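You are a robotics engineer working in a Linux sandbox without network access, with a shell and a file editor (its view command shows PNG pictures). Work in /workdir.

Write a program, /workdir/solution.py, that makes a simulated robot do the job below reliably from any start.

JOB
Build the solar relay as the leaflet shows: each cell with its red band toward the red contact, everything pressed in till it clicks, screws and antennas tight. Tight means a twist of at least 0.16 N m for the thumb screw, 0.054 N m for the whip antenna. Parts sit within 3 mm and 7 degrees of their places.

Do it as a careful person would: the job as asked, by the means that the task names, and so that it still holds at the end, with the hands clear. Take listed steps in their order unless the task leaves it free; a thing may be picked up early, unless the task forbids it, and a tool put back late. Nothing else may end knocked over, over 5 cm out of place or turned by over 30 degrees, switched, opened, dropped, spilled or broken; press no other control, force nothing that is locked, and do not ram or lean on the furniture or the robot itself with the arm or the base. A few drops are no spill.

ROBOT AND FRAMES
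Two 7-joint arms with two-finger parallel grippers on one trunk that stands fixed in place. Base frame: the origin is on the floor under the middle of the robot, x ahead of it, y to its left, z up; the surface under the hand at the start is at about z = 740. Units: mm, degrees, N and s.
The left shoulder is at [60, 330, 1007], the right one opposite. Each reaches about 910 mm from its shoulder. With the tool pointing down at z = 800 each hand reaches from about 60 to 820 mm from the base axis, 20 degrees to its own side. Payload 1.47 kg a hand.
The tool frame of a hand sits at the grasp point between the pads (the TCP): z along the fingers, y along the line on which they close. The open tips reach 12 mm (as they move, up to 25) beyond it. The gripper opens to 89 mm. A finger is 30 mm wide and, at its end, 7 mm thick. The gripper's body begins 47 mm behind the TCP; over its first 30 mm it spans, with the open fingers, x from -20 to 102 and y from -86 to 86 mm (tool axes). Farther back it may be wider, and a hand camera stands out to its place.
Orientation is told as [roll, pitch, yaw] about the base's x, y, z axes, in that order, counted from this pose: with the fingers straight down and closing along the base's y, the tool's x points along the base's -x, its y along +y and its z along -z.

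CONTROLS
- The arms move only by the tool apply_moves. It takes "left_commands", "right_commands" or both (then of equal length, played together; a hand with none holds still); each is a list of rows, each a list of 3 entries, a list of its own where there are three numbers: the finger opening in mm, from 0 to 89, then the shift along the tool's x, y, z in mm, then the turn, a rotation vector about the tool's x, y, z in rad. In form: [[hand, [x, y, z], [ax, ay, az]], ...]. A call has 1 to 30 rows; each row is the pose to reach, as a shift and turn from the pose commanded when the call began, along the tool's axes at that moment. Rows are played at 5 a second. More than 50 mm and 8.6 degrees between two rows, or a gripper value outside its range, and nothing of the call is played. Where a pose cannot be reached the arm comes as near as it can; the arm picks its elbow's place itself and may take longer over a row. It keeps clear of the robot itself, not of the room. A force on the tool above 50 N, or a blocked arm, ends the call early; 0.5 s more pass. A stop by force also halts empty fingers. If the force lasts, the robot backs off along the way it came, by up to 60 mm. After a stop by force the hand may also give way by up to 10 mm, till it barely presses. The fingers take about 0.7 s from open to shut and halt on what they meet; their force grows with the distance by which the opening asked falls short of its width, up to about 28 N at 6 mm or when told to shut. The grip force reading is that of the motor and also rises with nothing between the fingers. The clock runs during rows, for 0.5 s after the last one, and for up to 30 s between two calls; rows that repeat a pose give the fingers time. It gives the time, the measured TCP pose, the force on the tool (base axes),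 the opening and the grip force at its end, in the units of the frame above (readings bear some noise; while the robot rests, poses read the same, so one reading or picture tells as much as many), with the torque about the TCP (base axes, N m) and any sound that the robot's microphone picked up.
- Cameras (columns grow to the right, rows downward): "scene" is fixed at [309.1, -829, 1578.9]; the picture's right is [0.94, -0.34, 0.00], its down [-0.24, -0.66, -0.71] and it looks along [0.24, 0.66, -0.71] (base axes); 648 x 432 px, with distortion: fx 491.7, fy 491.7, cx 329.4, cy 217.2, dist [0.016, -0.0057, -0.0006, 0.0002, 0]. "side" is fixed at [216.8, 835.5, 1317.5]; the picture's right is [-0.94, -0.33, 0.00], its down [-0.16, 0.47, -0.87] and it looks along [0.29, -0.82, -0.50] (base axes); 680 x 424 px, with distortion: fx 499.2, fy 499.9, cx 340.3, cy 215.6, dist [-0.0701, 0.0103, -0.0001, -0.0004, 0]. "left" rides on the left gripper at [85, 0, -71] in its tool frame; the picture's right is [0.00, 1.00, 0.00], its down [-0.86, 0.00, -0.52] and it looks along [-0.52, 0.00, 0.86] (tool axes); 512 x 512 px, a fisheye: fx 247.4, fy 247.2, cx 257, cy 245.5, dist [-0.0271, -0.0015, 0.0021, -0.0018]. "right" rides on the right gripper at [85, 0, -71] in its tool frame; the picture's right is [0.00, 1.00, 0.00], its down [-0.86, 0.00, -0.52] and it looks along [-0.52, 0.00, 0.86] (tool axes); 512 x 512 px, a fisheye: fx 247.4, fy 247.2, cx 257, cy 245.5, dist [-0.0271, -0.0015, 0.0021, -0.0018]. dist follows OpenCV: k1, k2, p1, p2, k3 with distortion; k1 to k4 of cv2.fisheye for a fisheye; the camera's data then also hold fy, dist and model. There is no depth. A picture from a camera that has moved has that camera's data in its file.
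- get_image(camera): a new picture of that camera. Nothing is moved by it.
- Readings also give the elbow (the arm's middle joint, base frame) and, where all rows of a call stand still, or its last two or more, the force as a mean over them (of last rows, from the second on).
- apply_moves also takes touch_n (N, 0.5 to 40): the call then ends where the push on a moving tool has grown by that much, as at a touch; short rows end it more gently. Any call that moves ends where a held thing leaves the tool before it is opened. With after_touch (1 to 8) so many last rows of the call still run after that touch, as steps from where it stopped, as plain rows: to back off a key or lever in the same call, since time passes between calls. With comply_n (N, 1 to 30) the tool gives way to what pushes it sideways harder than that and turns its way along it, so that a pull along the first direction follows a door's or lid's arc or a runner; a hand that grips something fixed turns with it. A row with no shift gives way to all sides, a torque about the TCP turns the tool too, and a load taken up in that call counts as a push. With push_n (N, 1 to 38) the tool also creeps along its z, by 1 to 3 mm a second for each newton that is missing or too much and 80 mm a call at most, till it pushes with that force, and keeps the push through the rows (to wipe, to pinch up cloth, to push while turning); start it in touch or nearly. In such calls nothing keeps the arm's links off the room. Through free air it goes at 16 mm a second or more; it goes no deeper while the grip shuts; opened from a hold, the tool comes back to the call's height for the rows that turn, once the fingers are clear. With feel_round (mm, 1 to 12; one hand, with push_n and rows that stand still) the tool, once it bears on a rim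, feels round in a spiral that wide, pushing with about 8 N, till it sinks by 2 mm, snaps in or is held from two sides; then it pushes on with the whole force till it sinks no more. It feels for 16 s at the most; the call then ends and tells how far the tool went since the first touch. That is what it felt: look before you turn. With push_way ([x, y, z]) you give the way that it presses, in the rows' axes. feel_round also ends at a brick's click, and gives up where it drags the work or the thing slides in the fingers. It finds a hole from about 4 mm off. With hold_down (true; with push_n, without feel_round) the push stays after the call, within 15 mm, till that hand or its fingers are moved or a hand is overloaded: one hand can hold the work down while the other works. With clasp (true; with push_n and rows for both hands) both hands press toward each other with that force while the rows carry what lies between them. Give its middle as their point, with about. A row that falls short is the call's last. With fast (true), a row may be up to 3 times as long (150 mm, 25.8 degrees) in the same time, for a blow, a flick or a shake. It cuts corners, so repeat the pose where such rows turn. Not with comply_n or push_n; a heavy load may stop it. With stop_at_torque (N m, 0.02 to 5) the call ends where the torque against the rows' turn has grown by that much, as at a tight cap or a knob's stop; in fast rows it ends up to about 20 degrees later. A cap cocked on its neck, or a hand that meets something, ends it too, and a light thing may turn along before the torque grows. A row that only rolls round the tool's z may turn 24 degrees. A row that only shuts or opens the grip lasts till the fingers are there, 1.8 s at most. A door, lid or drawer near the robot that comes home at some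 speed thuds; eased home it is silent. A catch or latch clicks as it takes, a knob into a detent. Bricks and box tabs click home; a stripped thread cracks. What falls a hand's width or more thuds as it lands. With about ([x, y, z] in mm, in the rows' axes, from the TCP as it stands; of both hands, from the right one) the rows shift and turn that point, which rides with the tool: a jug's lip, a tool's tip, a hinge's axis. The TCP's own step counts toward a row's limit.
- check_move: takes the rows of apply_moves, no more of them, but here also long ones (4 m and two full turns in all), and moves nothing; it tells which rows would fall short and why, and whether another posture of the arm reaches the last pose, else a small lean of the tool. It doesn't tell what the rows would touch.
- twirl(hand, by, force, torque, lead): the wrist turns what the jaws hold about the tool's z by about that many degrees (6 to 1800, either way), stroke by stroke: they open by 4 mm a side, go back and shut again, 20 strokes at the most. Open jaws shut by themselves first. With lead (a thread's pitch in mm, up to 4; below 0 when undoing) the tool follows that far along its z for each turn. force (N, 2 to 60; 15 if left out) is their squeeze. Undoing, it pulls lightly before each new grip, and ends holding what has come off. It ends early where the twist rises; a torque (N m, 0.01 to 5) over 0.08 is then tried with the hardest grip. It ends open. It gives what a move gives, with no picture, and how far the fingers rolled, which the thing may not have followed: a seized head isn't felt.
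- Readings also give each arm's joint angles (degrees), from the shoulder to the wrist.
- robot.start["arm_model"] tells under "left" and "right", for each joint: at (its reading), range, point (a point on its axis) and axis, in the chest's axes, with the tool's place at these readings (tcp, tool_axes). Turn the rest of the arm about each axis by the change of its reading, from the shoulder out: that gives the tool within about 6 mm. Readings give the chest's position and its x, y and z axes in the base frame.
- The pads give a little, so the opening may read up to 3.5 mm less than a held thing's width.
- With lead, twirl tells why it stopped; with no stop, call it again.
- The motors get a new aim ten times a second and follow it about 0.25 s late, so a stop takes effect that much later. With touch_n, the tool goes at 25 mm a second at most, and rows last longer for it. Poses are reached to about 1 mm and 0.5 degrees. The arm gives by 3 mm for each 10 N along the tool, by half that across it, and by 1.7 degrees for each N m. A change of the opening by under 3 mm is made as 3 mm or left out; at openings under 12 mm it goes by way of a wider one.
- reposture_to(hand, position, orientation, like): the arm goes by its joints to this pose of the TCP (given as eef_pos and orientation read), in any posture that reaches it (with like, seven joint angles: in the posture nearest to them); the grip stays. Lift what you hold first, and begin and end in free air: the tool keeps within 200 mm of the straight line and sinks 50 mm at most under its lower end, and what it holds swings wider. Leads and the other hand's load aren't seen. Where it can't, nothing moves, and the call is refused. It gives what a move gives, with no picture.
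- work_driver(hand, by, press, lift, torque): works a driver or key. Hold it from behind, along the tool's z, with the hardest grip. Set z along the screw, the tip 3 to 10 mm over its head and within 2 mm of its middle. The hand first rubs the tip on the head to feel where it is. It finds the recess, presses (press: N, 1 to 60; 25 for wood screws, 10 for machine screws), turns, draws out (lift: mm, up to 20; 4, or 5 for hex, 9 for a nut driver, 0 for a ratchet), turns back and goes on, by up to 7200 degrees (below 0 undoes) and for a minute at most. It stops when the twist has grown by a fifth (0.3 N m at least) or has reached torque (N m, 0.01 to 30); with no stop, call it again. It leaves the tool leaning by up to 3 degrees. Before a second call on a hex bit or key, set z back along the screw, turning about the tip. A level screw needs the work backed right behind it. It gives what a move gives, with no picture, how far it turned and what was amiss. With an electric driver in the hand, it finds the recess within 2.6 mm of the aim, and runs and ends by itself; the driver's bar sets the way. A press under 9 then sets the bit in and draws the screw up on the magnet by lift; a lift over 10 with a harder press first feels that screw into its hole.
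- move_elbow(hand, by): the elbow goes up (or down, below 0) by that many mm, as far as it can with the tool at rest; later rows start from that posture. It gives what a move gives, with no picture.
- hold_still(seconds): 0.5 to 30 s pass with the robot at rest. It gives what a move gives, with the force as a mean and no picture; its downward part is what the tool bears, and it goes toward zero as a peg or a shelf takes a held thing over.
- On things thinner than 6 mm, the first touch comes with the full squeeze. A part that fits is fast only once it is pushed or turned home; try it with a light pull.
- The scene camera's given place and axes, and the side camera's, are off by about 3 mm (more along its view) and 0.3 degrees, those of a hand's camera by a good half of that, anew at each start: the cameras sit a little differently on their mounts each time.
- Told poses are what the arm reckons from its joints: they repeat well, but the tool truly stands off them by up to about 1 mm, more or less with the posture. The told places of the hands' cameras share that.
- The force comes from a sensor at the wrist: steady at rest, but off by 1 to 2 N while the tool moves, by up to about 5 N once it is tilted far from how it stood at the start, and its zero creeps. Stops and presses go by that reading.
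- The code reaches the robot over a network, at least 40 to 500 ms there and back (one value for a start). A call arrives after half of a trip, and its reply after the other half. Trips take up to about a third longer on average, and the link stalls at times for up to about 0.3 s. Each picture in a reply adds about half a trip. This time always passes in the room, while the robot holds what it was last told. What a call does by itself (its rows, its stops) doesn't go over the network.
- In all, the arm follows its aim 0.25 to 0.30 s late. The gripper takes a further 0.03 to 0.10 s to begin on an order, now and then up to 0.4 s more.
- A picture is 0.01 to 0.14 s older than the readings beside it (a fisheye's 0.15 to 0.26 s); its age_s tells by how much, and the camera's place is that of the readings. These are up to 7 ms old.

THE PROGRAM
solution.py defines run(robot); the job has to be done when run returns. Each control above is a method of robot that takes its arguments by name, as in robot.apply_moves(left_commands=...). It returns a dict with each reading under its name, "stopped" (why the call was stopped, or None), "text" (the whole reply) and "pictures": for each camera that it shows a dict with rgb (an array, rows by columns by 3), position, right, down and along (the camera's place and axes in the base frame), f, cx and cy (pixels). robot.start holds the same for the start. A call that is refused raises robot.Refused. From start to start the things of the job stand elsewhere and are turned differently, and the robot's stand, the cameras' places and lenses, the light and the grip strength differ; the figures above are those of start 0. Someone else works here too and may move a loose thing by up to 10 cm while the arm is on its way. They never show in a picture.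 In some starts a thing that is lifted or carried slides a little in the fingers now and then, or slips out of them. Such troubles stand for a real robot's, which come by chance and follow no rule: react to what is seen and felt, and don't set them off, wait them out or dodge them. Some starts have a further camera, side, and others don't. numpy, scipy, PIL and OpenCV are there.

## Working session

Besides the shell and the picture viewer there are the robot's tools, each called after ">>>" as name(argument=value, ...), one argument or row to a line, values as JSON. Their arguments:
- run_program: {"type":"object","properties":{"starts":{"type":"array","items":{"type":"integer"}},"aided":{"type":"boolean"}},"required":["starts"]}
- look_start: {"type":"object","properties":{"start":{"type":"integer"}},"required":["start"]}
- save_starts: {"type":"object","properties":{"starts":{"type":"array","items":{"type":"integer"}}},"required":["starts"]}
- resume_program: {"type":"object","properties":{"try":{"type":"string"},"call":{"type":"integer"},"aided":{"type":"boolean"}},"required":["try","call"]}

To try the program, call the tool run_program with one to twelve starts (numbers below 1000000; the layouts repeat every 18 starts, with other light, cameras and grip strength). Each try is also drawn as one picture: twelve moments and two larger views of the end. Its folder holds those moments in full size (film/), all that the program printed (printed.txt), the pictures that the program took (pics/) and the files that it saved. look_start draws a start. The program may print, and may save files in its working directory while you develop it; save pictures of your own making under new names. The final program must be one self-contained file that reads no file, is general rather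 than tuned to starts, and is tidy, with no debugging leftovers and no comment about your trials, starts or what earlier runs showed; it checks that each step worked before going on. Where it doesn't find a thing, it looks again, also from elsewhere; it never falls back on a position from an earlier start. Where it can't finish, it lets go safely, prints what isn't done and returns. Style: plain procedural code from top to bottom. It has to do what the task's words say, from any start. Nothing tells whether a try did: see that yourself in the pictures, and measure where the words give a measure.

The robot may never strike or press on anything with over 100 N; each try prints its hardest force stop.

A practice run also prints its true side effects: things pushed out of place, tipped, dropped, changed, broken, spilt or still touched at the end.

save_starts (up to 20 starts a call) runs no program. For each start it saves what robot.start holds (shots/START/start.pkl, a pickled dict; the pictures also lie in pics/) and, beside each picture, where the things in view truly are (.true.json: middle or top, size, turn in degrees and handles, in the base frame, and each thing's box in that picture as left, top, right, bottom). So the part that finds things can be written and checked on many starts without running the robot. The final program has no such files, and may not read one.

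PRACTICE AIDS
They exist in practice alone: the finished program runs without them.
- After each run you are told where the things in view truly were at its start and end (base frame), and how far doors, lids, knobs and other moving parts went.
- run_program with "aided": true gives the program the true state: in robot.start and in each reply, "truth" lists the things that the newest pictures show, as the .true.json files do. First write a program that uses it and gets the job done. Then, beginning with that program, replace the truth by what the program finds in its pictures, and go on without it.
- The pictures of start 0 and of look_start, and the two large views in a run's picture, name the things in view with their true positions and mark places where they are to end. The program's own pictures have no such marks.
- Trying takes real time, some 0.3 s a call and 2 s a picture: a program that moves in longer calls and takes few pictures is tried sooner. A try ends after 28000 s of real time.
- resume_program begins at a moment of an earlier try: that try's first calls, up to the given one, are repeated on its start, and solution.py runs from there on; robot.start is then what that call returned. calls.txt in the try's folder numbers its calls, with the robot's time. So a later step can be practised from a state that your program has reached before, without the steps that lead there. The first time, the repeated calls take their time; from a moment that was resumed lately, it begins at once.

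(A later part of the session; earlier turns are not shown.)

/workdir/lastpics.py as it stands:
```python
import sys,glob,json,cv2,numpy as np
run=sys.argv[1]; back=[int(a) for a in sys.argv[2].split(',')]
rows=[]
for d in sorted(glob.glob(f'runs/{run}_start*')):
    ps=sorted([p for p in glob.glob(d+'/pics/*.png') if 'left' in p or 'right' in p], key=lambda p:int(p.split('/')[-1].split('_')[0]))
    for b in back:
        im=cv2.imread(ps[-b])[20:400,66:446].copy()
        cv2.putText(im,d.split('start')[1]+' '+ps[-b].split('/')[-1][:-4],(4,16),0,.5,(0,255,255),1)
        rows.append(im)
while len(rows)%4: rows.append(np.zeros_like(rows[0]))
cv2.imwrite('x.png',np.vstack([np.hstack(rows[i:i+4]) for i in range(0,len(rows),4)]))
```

View /workdir/x.png

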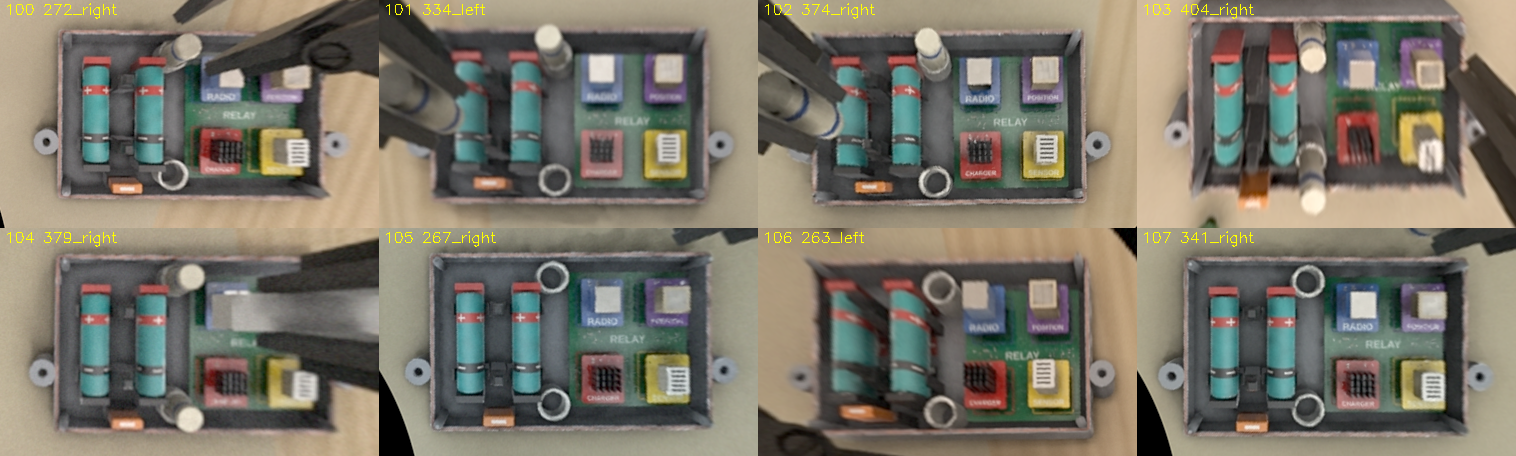

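>>> run_program(
  starts=[108,109,110,111,112,113],
)

```text
start 108: the program ran to its end; ended at 1486 s after 579 calls; force stops 0; side effects: none; picture: runs/035_start108/film.png
truly, at the start (base frame, mm): relay case middle [579.0, -105.0, 758.0], turned -91.0 degrees; drying capsule middle [726.0, -4.0, 755.0], turned -20.0 degrees; drying capsule middle [370.0, 59.0, 755.0], turned 119.0 degrees; relay lid middle [442.0, -395.0, 765.0], turned -138.0 degrees; radio module middle [448.0, -226.0, 749.0], turned 101.0 degrees; position module middle [466.0, -105.0, 749.0], turned 38.0 degrees; charger module middle [771.0, 250.0, 750.0], turned -180.0 degrees; sensor module middle [556.0, 55.0, 756.0], turned 149.0 degrees; lithium cell middle [568.0, 369.0, 749.0], turned -163.0 degrees; lithium cell middle [340.0, 111.0, 749.0], turned 117.0 degrees; fuse middle [686.0, -96.0, 743.0], turned -105.0 degrees; cell keeper middle [352.0, 258.0, 746.0], turned 80.0 degrees; cell keeper middle [690.0, 188.0, 746.0], turned -140.0 degrees; thumb screw middle [765.0, -518.0, 751.0], turned -166.0 degrees; thumb screw middle [699.0, -191.0, 751.0], turned -37.0 degrees; vent cap middle [758.0, -137.0, 749.0], turned -108.0 degrees
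truly, at the end (base frame, mm): relay case middle [567.0, -108.0, 758.0], turned -92.0 degrees; drying capsule middle [612.0, -98.0, 759.0], turned 37.0 degrees; drying capsule middle [524.0, -95.0, 759.0], turned 166.0 degrees; relay lid middle [567.0, -108.0, 785.0], turned -92.0 degrees; radio module middle [592.0, -131.0, 758.0], turned -92.0 degrees; position module middle [591.0, -175.0, 758.0], turned -92.0 degrees; charger module middle [540.0, -129.0, 758.0], turned -92.0 degrees; sensor module middle [539.0, -173.0, 758.0], turned -92.0 degrees; lithium cell middle [570.0, -40.0, 757.0], turned -92.0 degrees; lithium cell middle [568.0, -78.0, 757.0], turned -93.0 degrees; fuse middle [521.0, -57.0, 763.0], turned 88.0 degrees; cell keeper middle [591.0, -60.0, 773.0], turned -92.0 degrees; cell keeper middle [547.0, -58.0, 773.0], turned 88.0 degrees; thumb screw middle [544.0, -210.0, 779.0], turned -143.0 degrees; thumb screw middle [551.0, -4.0, 779.0], turned 172.0 degrees; vent cap middle [612.0, -110.0, 801.0], turned 127.0 degrees
Fitted: radio
Fitted: position
Fitted: charger
Fitted: sensor
Fitted: fuse
Fitted: cell
Fitted: cell
Fitted: capsule
Fitted: capsule
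Fitted: keeper
Fitted: keeper
Fitted: lid
Fitted: screw
Trouble: a swing was stopped: stopped (right hand): the held thing left the tool; the commanded pose is now the measured one
Trouble: the screw1 slipped out of the fingers
Fitted: screw
Fitted: panel
Fitted: vent
Fitted: antenna
Fitted: antenna
The relay is built.

start 109: the program ran to its end; ended at 1644 s after 604 calls; force stops 0; side effects: none; picture: runs/035_start109/film.png
truly, at the start (base frame, mm): relay case middle [429.0, -157.0, 758.0], turned 22.0 degrees; drying capsule middle [668.0, -179.0, 755.0], turned -58.0 degrees; drying capsule middle [680.0, -50.0, 755.0], turned -109.0 degrees; relay lid middle [542.0, -389.0, 765.0], turned 85.0 degrees; radio module middle [427.0, 123.0, 749.0], turned -127.0 degrees; position module middle [365.0, 22.0, 749.0], turned -108.0 degrees; charger module middle [557.0, 254.0, 750.0], turned -91.0 degrees; sensor module middle [509.0, 232.0, 750.0], turned 173.0 degrees; lithium cell middle [742.0, 230.0, 749.0], turned -176.0 degrees; lithium cell middle [722.0, 8.0, 749.0], turned -84.0 degrees; fuse middle [589.0, -244.0, 743.0], turned 134.0 degrees; cell keeper middle [428.0, -13.0, 746.0], turned 111.0 degrees; cell keeper middle [631.0, -89.0, 746.0], turned 91.0 degrees; thumb screw middle [617.0, -625.0, 751.0], turned -98.0 degrees; thumb screw middle [697.0, -119.0, 751.0], turned 63.0 degrees; vent cap middle [654.0, -570.0, 749.0], turned 159.0 degrees
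truly, at the end (base frame, mm): relay case middle [427.0, -155.0, 758.0], turned 22.0 degrees; drying capsule middle [433.0, -200.0, 759.0], turned -112.0 degrees; drying capsule middle [400.0, -119.0, 759.0], turned 60.0 degrees; relay lid middle [426.0, -155.0, 785.0], turned 22.0 degrees; radio module middle [438.0, -123.0, 758.0], turned 22.0 degrees; position module middle [478.0, -106.0, 758.0], turned 21.0 degrees; charger module middle [457.0, -171.0, 758.0], turned 22.0 degrees; sensor module middle [498.0, -154.0, 758.0], turned 22.0 degrees; lithium cell middle [399.0, -166.0, 757.0], turned 22.0 degrees; lithium cell middle [364.0, -181.0, 757.0], turned 22.0 degrees; cell keeper middle [390.0, -194.0, 773.0], turned 22.0 degrees; cell keeper middle [373.0, -153.0, 773.0], turned 22.0 degrees; thumb screw middle [530.0, -135.0, 779.0], turned -80.0 degrees; thumb screw middle [339.0, -212.0, 779.0], turned -34.0 degrees; vent cap middle [410.0, -113.0, 800.0], turned 52.0 degrees; solar panel middle [426.0, -155.0, 809.0], turned 22.0 degrees
Fitted: radio
Fitted: position
Fitted: charger
Trouble: the sensor0 slipped out of the fingers
Fitted: sensor
Fitted: fuse
Fitted: cell
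Fitted: cell
Trouble: the capsule0 is not where it was
Fitted: capsule
Fitted: capsule
Fitted: keeper
Fitted: keeper
Fitted: lid
Trouble: the screw0 slipped out of the fingers
Fitted: screw
Fitted: screw
Fitted: panel
Fitted: vent
Fitted: antenna
Fitted: antenna
The relay is built.

start 110: the program ran to its end; ended at 1587 s after 617 calls; force stops 0; side effects: none; picture: runs/035_start110/film.png
truly, at the start (base frame, mm): relay case middle [627.0, -243.0, 758.0], turned 89.0 degrees; drying capsule middle [753.0, -187.0, 755.0], turned -87.0 degrees; drying capsule middle [537.0, -305.0, 755.0], turned -24.0 degrees; relay lid middle [378.0, -448.0, 765.0], turned 78.0 degrees; radio module middle [613.0, 161.0, 749.0], turned -124.0 degrees; position module middle [502.0, -403.0, 749.0], turned -154.0 degrees; charger module middle [754.0, 82.0, 750.0], turned -174.0 degrees; sensor module middle [489.0, -175.0, 750.0], turned 68.0 degrees; lithium cell middle [626.0, 106.0, 749.0], turned 108.0 degrees; lithium cell middle [463.0, 127.0, 749.0], turned -39.0 degrees; fuse middle [544.0, -44.0, 749.0], turned 16.0 degrees; cell keeper middle [402.0, 32.0, 746.0], turned -149.0 degrees; cell keeper middle [386.0, 124.0, 746.0], turned 155.0 degrees; thumb screw middle [867.0, -601.0, 751.0], turned 44.0 degrees; thumb screw middle [747.0, -499.0, 751.0], turned -62.0 degrees; vent cap middle [548.0, -550.0, 749.0], turned 12.0 degrees
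truly, at the end (base frame, mm): relay case middle [617.0, -242.0, 758.0], turned 87.0 degrees; drying capsule middle [660.0, -256.0, 759.0], turned 4.0 degrees; drying capsule middle [572.0, -251.0, 759.0], turned -93.0 degrees; relay lid middle [617.0, -242.0, 785.0], turned 87.0 degrees; radio module middle [592.0, -219.0, 758.0], turned 87.0 degrees; position module middle [595.0, -175.0, 758.0], turned 87.0 degrees; charger module middle [644.0, -222.0, 758.0], turned 86.0 degrees; sensor module middle [646.0, -178.0, 758.0], turned 87.0 degrees; lithium cell middle [613.0, -310.0, 757.0], turned 88.0 degrees; lithium cell middle [615.0, -272.0, 757.0], turned 88.0 degrees; fuse middle [662.0, -294.0, 762.0], turned 87.0 degrees; cell keeper middle [636.0, -292.0, 773.0], turned 87.0 degrees; cell keeper middle [592.0, -290.0, 773.0], turned 87.0 degrees; thumb screw middle [631.0, -346.0, 779.0], turned -56.0 degrees; thumb screw middle [643.0, -140.0, 779.0], turned 1.0 degrees; vent cap middle [572.0, -240.0, 800.0], turned 172.0 degrees
Fitted: radio
Fitted: position
Fitted: charger
Fitted: sensor
Fitted: fuse
Fitted: cell
Fitted: cell
Fitted: capsule
Fitted: capsule
Fitted: keeper
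Fitted: keeper
Fitted: lid
Fitted: screw
Fitted: screw
Fitted: panel
Fitted: vent
Fitted: antenna
Fitted: antenna
The relay is built.

start 111: the program ran to its end; ended at 1464 s after 594 calls; force stops 0; side effects: none; picture: runs/035_start111/film.png
truly, at the start (base frame, mm): relay case middle [448.0, -171.0, 758.0], turned 84.0 degrees; drying capsule middle [653.0, -59.0, 755.0], turned -178.0 degrees; drying capsule middle [436.0, 120.0, 755.0], turned 21.0 degrees; relay lid middle [546.0, -462.0, 765.0], turned -101.0 degrees; radio module middle [704.0, -25.0, 749.0], turned 41.0 degrees; position module middle [371.0, 57.0, 749.0], turned 86.0 degrees; charger module middle [667.0, -134.0, 750.0], turned 59.0 degrees; sensor module middle [862.0, 117.0, 750.0], turned -52.0 degrees; lithium cell middle [599.0, 261.0, 749.0], turned -98.0 degrees; lithium cell middle [683.0, 330.0, 749.0], turned -114.0 degrees; fuse middle [434.0, -10.0, 743.0], turned -180.0 degrees; cell keeper middle [720.0, 210.0, 746.0], turned 129.0 degrees; cell keeper middle [730.0, 24.0, 746.0], turned 4.0 degrees; thumb screw middle [609.0, -112.0, 751.0], turned -111.0 degrees; thumb screw middle [572.0, -179.0, 751.0], turned -20.0 degrees; vent cap middle [728.0, -529.0, 749.0], turned 51.0 degrees
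truly, at the end (base frame, mm): relay case middle [445.0, -168.0, 758.0], turned 84.0 degrees; drying capsule middle [400.0, -175.0, 759.0], turned -86.0 degrees; drying capsule middle [488.0, -185.0, 759.0], turned 72.0 degrees; relay lid middle [445.0, -169.0, 785.0], turned 84.0 degrees; radio module middle [422.0, -144.0, 758.0], turned 84.0 degrees; position module middle [426.0, -100.0, 758.0], turned 84.0 degrees; charger module middle [473.0, -149.0, 758.0], turned 84.0 degrees; sensor module middle [478.0, -106.0, 758.0], turned 84.0 degrees; lithium cell middle [442.0, -198.0, 757.0], turned -96.0 degrees; lithium cell middle [438.0, -236.0, 757.0], turned 84.0 degrees; fuse middle [488.0, -222.0, 762.0], turned 84.0 degrees; cell keeper middle [462.0, -219.0, 773.0], turned 84.0 degrees; cell keeper middle [418.0, -215.0, 773.0], turned -96.0 degrees; thumb screw middle [476.0, -68.0, 779.0], turned -32.0 degrees; thumb screw middle [454.0, -273.0, 779.0], turned 27.0 degrees; vent cap middle [400.0, -164.0, 800.0], turned -77.0 degrees
Fitted: radio
Fitted: position
Fitted: charger
Fitted: sensor
Fitted: fuse
Fitted: cell
Fitted: cell
Fitted: capsule
Fitted: capsule
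Fitted: keeper
Fitted: keeper
Fitted: lid
Fitted: screw
Fitted: screw
Fitted: panel
Fitted: vent
Fitted: antenna
Trouble: the antenna1 does not find its seat
Fitted: antenna
The relay is built.

start 112: the program ran to its end; ended at 1404 s after 581 calls; force stops 0; side effects: none; picture: runs/035_start112/film.png
truly, at the start (base frame, mm): relay case middle [479.0, -176.0, 758.0], turned -42.0 degrees; drying capsule middle [767.0, 258.0, 755.0], turned 39.0 degrees; drying capsule middle [404.0, -24.0, 755.0], turned 135.0 degrees; relay lid middle [582.0, -427.0, 765.0], turned -90.0 degrees; radio module middle [577.0, 8.0, 755.0], turned -9.0 degrees; position module middle [782.0, 136.0, 749.0], turned 147.0 degrees; charger module middle [692.0, 211.0, 750.0], turned -56.0 degrees; sensor module middle [477.0, 331.0, 750.0], turned -38.0 degrees; lithium cell middle [713.0, -159.0, 749.0], turned 161.0 degrees; lithium cell middle [700.0, 124.0, 749.0], turned -35.0 degrees; fuse middle [639.0, 251.0, 743.0], turned -13.0 degrees; cell keeper middle [600.0, 222.0, 746.0], turned -84.0 degrees; cell keeper middle [391.0, 150.0, 746.0], turned -81.0 degrees; thumb screw middle [712.0, -321.0, 751.0], turned 12.0 degrees; thumb screw middle [459.0, -350.0, 751.0], turned 22.0 degrees; vent cap middle [889.0, -557.0, 749.0], turned 109.0 degrees
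truly, at the end (base frame, mm): relay case middle [475.0, -175.0, 758.0], turned -41.0 degrees; drying capsule middle [495.0, -134.0, 759.0], turned 72.0 degrees; drying capsule middle [438.0, -201.0, 759.0], turned -109.0 degrees; relay lid middle [476.0, -175.0, 785.0], turned -41.0 degrees; radio module middle [509.0, -170.0, 758.0], turned -41.0 degrees; position module middle [542.0, -198.0, 758.0], turned -41.0 degrees; charger module middle [475.0, -209.0, 759.0], turned -41.0 degrees; sensor module middle [508.0, -238.0, 759.0], turned -41.0 degrees; lithium cell middle [424.0, -131.0, 757.0], turned -41.0 degrees; lithium cell middle [452.0, -155.0, 757.0], turned -41.0 degrees; cell keeper middle [424.0, -160.0, 773.0], turned -41.0 degrees; cell keeper middle [452.0, -126.0, 773.0], turned -41.0 degrees; thumb screw middle [540.0, -257.0, 779.0], turned -176.0 degrees; thumb screw middle [384.0, -123.0, 779.0], turned 71.0 degrees; vent cap middle [505.0, -141.0, 800.0], turned 18.0 degrees; solar panel middle [476.0, -175.0, 809.0], turned -41.0 degrees
Fitted: radio
Fitted: position
Fitted: charger
Fitted: sensor
Fitted: fuse
Fitted: cell
Fitted: cell
Fitted: capsule
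Fitted: capsule
Fitted: keeper
Fitted: keeper
Fitted: lid
Fitted: screw
Fitted: screw
Fitted: panel
Fitted: vent
Fitted: antenna
Fitted: antenna
The relay is built.

start 113: the program ran to its end; ended at 1486 s after 649 calls; force stops 0; side effects: none; picture: runs/035_start113/film.png
truly, at the start (base frame, mm): relay case middle [567.0, -179.0, 758.0], turned -85.0 degrees; drying capsule middle [461.0, -111.0, 755.0], turned -14.0 degrees; drying capsule middle [716.0, 276.0, 755.0], turned 146.0 degrees; relay lid middle [579.0, -484.0, 765.0], turned -109.0 degrees; radio module middle [742.0, -111.0, 749.0], turned -104.0 degrees; position module middle [438.0, -217.0, 749.0], turned -15.0 degrees; charger module middle [721.0, -23.0, 750.0], turned 8.0 degrees; sensor module middle [482.0, 233.0, 750.0], turned 168.0 degrees; lithium cell middle [435.0, 82.0, 749.0], turned 11.0 degrees; lithium cell middle [661.0, 294.0, 749.0], turned -19.0 degrees; fuse middle [408.0, -109.0, 743.0], turned 54.0 degrees; cell keeper middle [412.0, -28.0, 746.0], turned -15.0 degrees; cell keeper middle [691.0, 171.0, 746.0], turned -69.0 degrees; thumb screw middle [679.0, -133.0, 751.0], turned 175.0 degrees; thumb screw middle [876.0, -494.0, 751.0], turned 34.0 degrees; vent cap middle [743.0, -193.0, 749.0], turned 117.0 degrees
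truly, at the end (base frame, mm): relay case middle [562.0, -180.0, 758.0], turned -87.0 degrees; drying capsule middle [518.0, -172.0, 759.0], turned 52.0 degrees; drying capsule middle [605.0, -166.0, 759.0], turned -36.0 degrees; relay lid middle [562.0, -180.0, 785.0], turned -86.0 degrees; radio module middle [590.0, -201.0, 758.0], turned -87.0 degrees; position module middle [592.0, -245.0, 758.0], turned -87.0 degrees; charger module middle [538.0, -204.0, 758.0], turned -87.0 degrees; sensor module middle [540.0, -248.0, 758.0], turned -87.0 degrees; lithium cell middle [561.0, -150.0, 757.0], turned -87.0 degrees; lithium cell middle [558.0, -112.0, 757.0], turned -87.0 degrees; fuse middle [512.0, -134.0, 762.0], turned -87.0 degrees; cell keeper middle [538.0, -133.0, 773.0], turned 93.0 degrees; cell keeper middle [582.0, -130.0, 773.0], turned -87.0 degrees; thumb screw middle [549.0, -284.0, 779.0], turned 155.0 degrees; thumb screw middle [536.0, -79.0, 779.0], turned 160.0 degrees; vent cap middle [607.0, -178.0, 800.0], turned -45.0 degrees
Fitted: radio
Fitted: position
Fitted: charger
Fitted: sensor
Fitted: fuse
Fitted: cell
Fitted: cell
Fitted: capsule
Fitted: capsule
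Fitted: keeper
Fitted: keeper
Trouble: the lid0 slipped out of the fingers
Trouble: the lid0 slipped out of the fingers
Fitted: lid
Fitted: screw
Fitted: screw
Fitted: panel
Fitted: vent
Trouble: the antenna0 slipped out of the fingers
Fitted: antenna
Fitted: antenna
The relay is built.
```

```bash
cd /workdir; grep -n "twirl" solution.py; sed -n '/^def screw_in/,/^def /p;/^def tighten/,/^def /p' solution.py
```

```text
2168:        stop = order("twirl", hand=hand, by=1800, force=15, torque=TWISTS[thing["kind"]], lead=0.8)["stopped"] or ""
def screw_in(thing, seat, goal):
    """Screws a part tight that has entered its seat; gives the hand that is over it in the end."""
    hand, case = thing["hand"], STATE["things"]["case0"]
    press(hand, 4, comply_n=1.5)
    ease(hand)
    locate_case([look(hand)])
    hand = grip_along(thing, lifted(case["pose"] @ seat, np.clip(height(hand, goal), 0, 3)))
    thing["pose"] = case["pose"] @ seat
    for _ in range(5):
        stop = order("twirl", hand=hand, by=1800, force=15, torque=TWISTS[thing["kind"]], lead=0.8)["stopped"] or ""
        if "torque asked" in stop or "hold nothing" in stop:
            break
    STATE["grip"][hand] = opening(hand)
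    glide(hand, lifted(tool(hand), 50), step=12)
    if "torque asked" not in stop:
        lose(thing, "does not get tight")
    return hand


def confirm(thing, hand):
```

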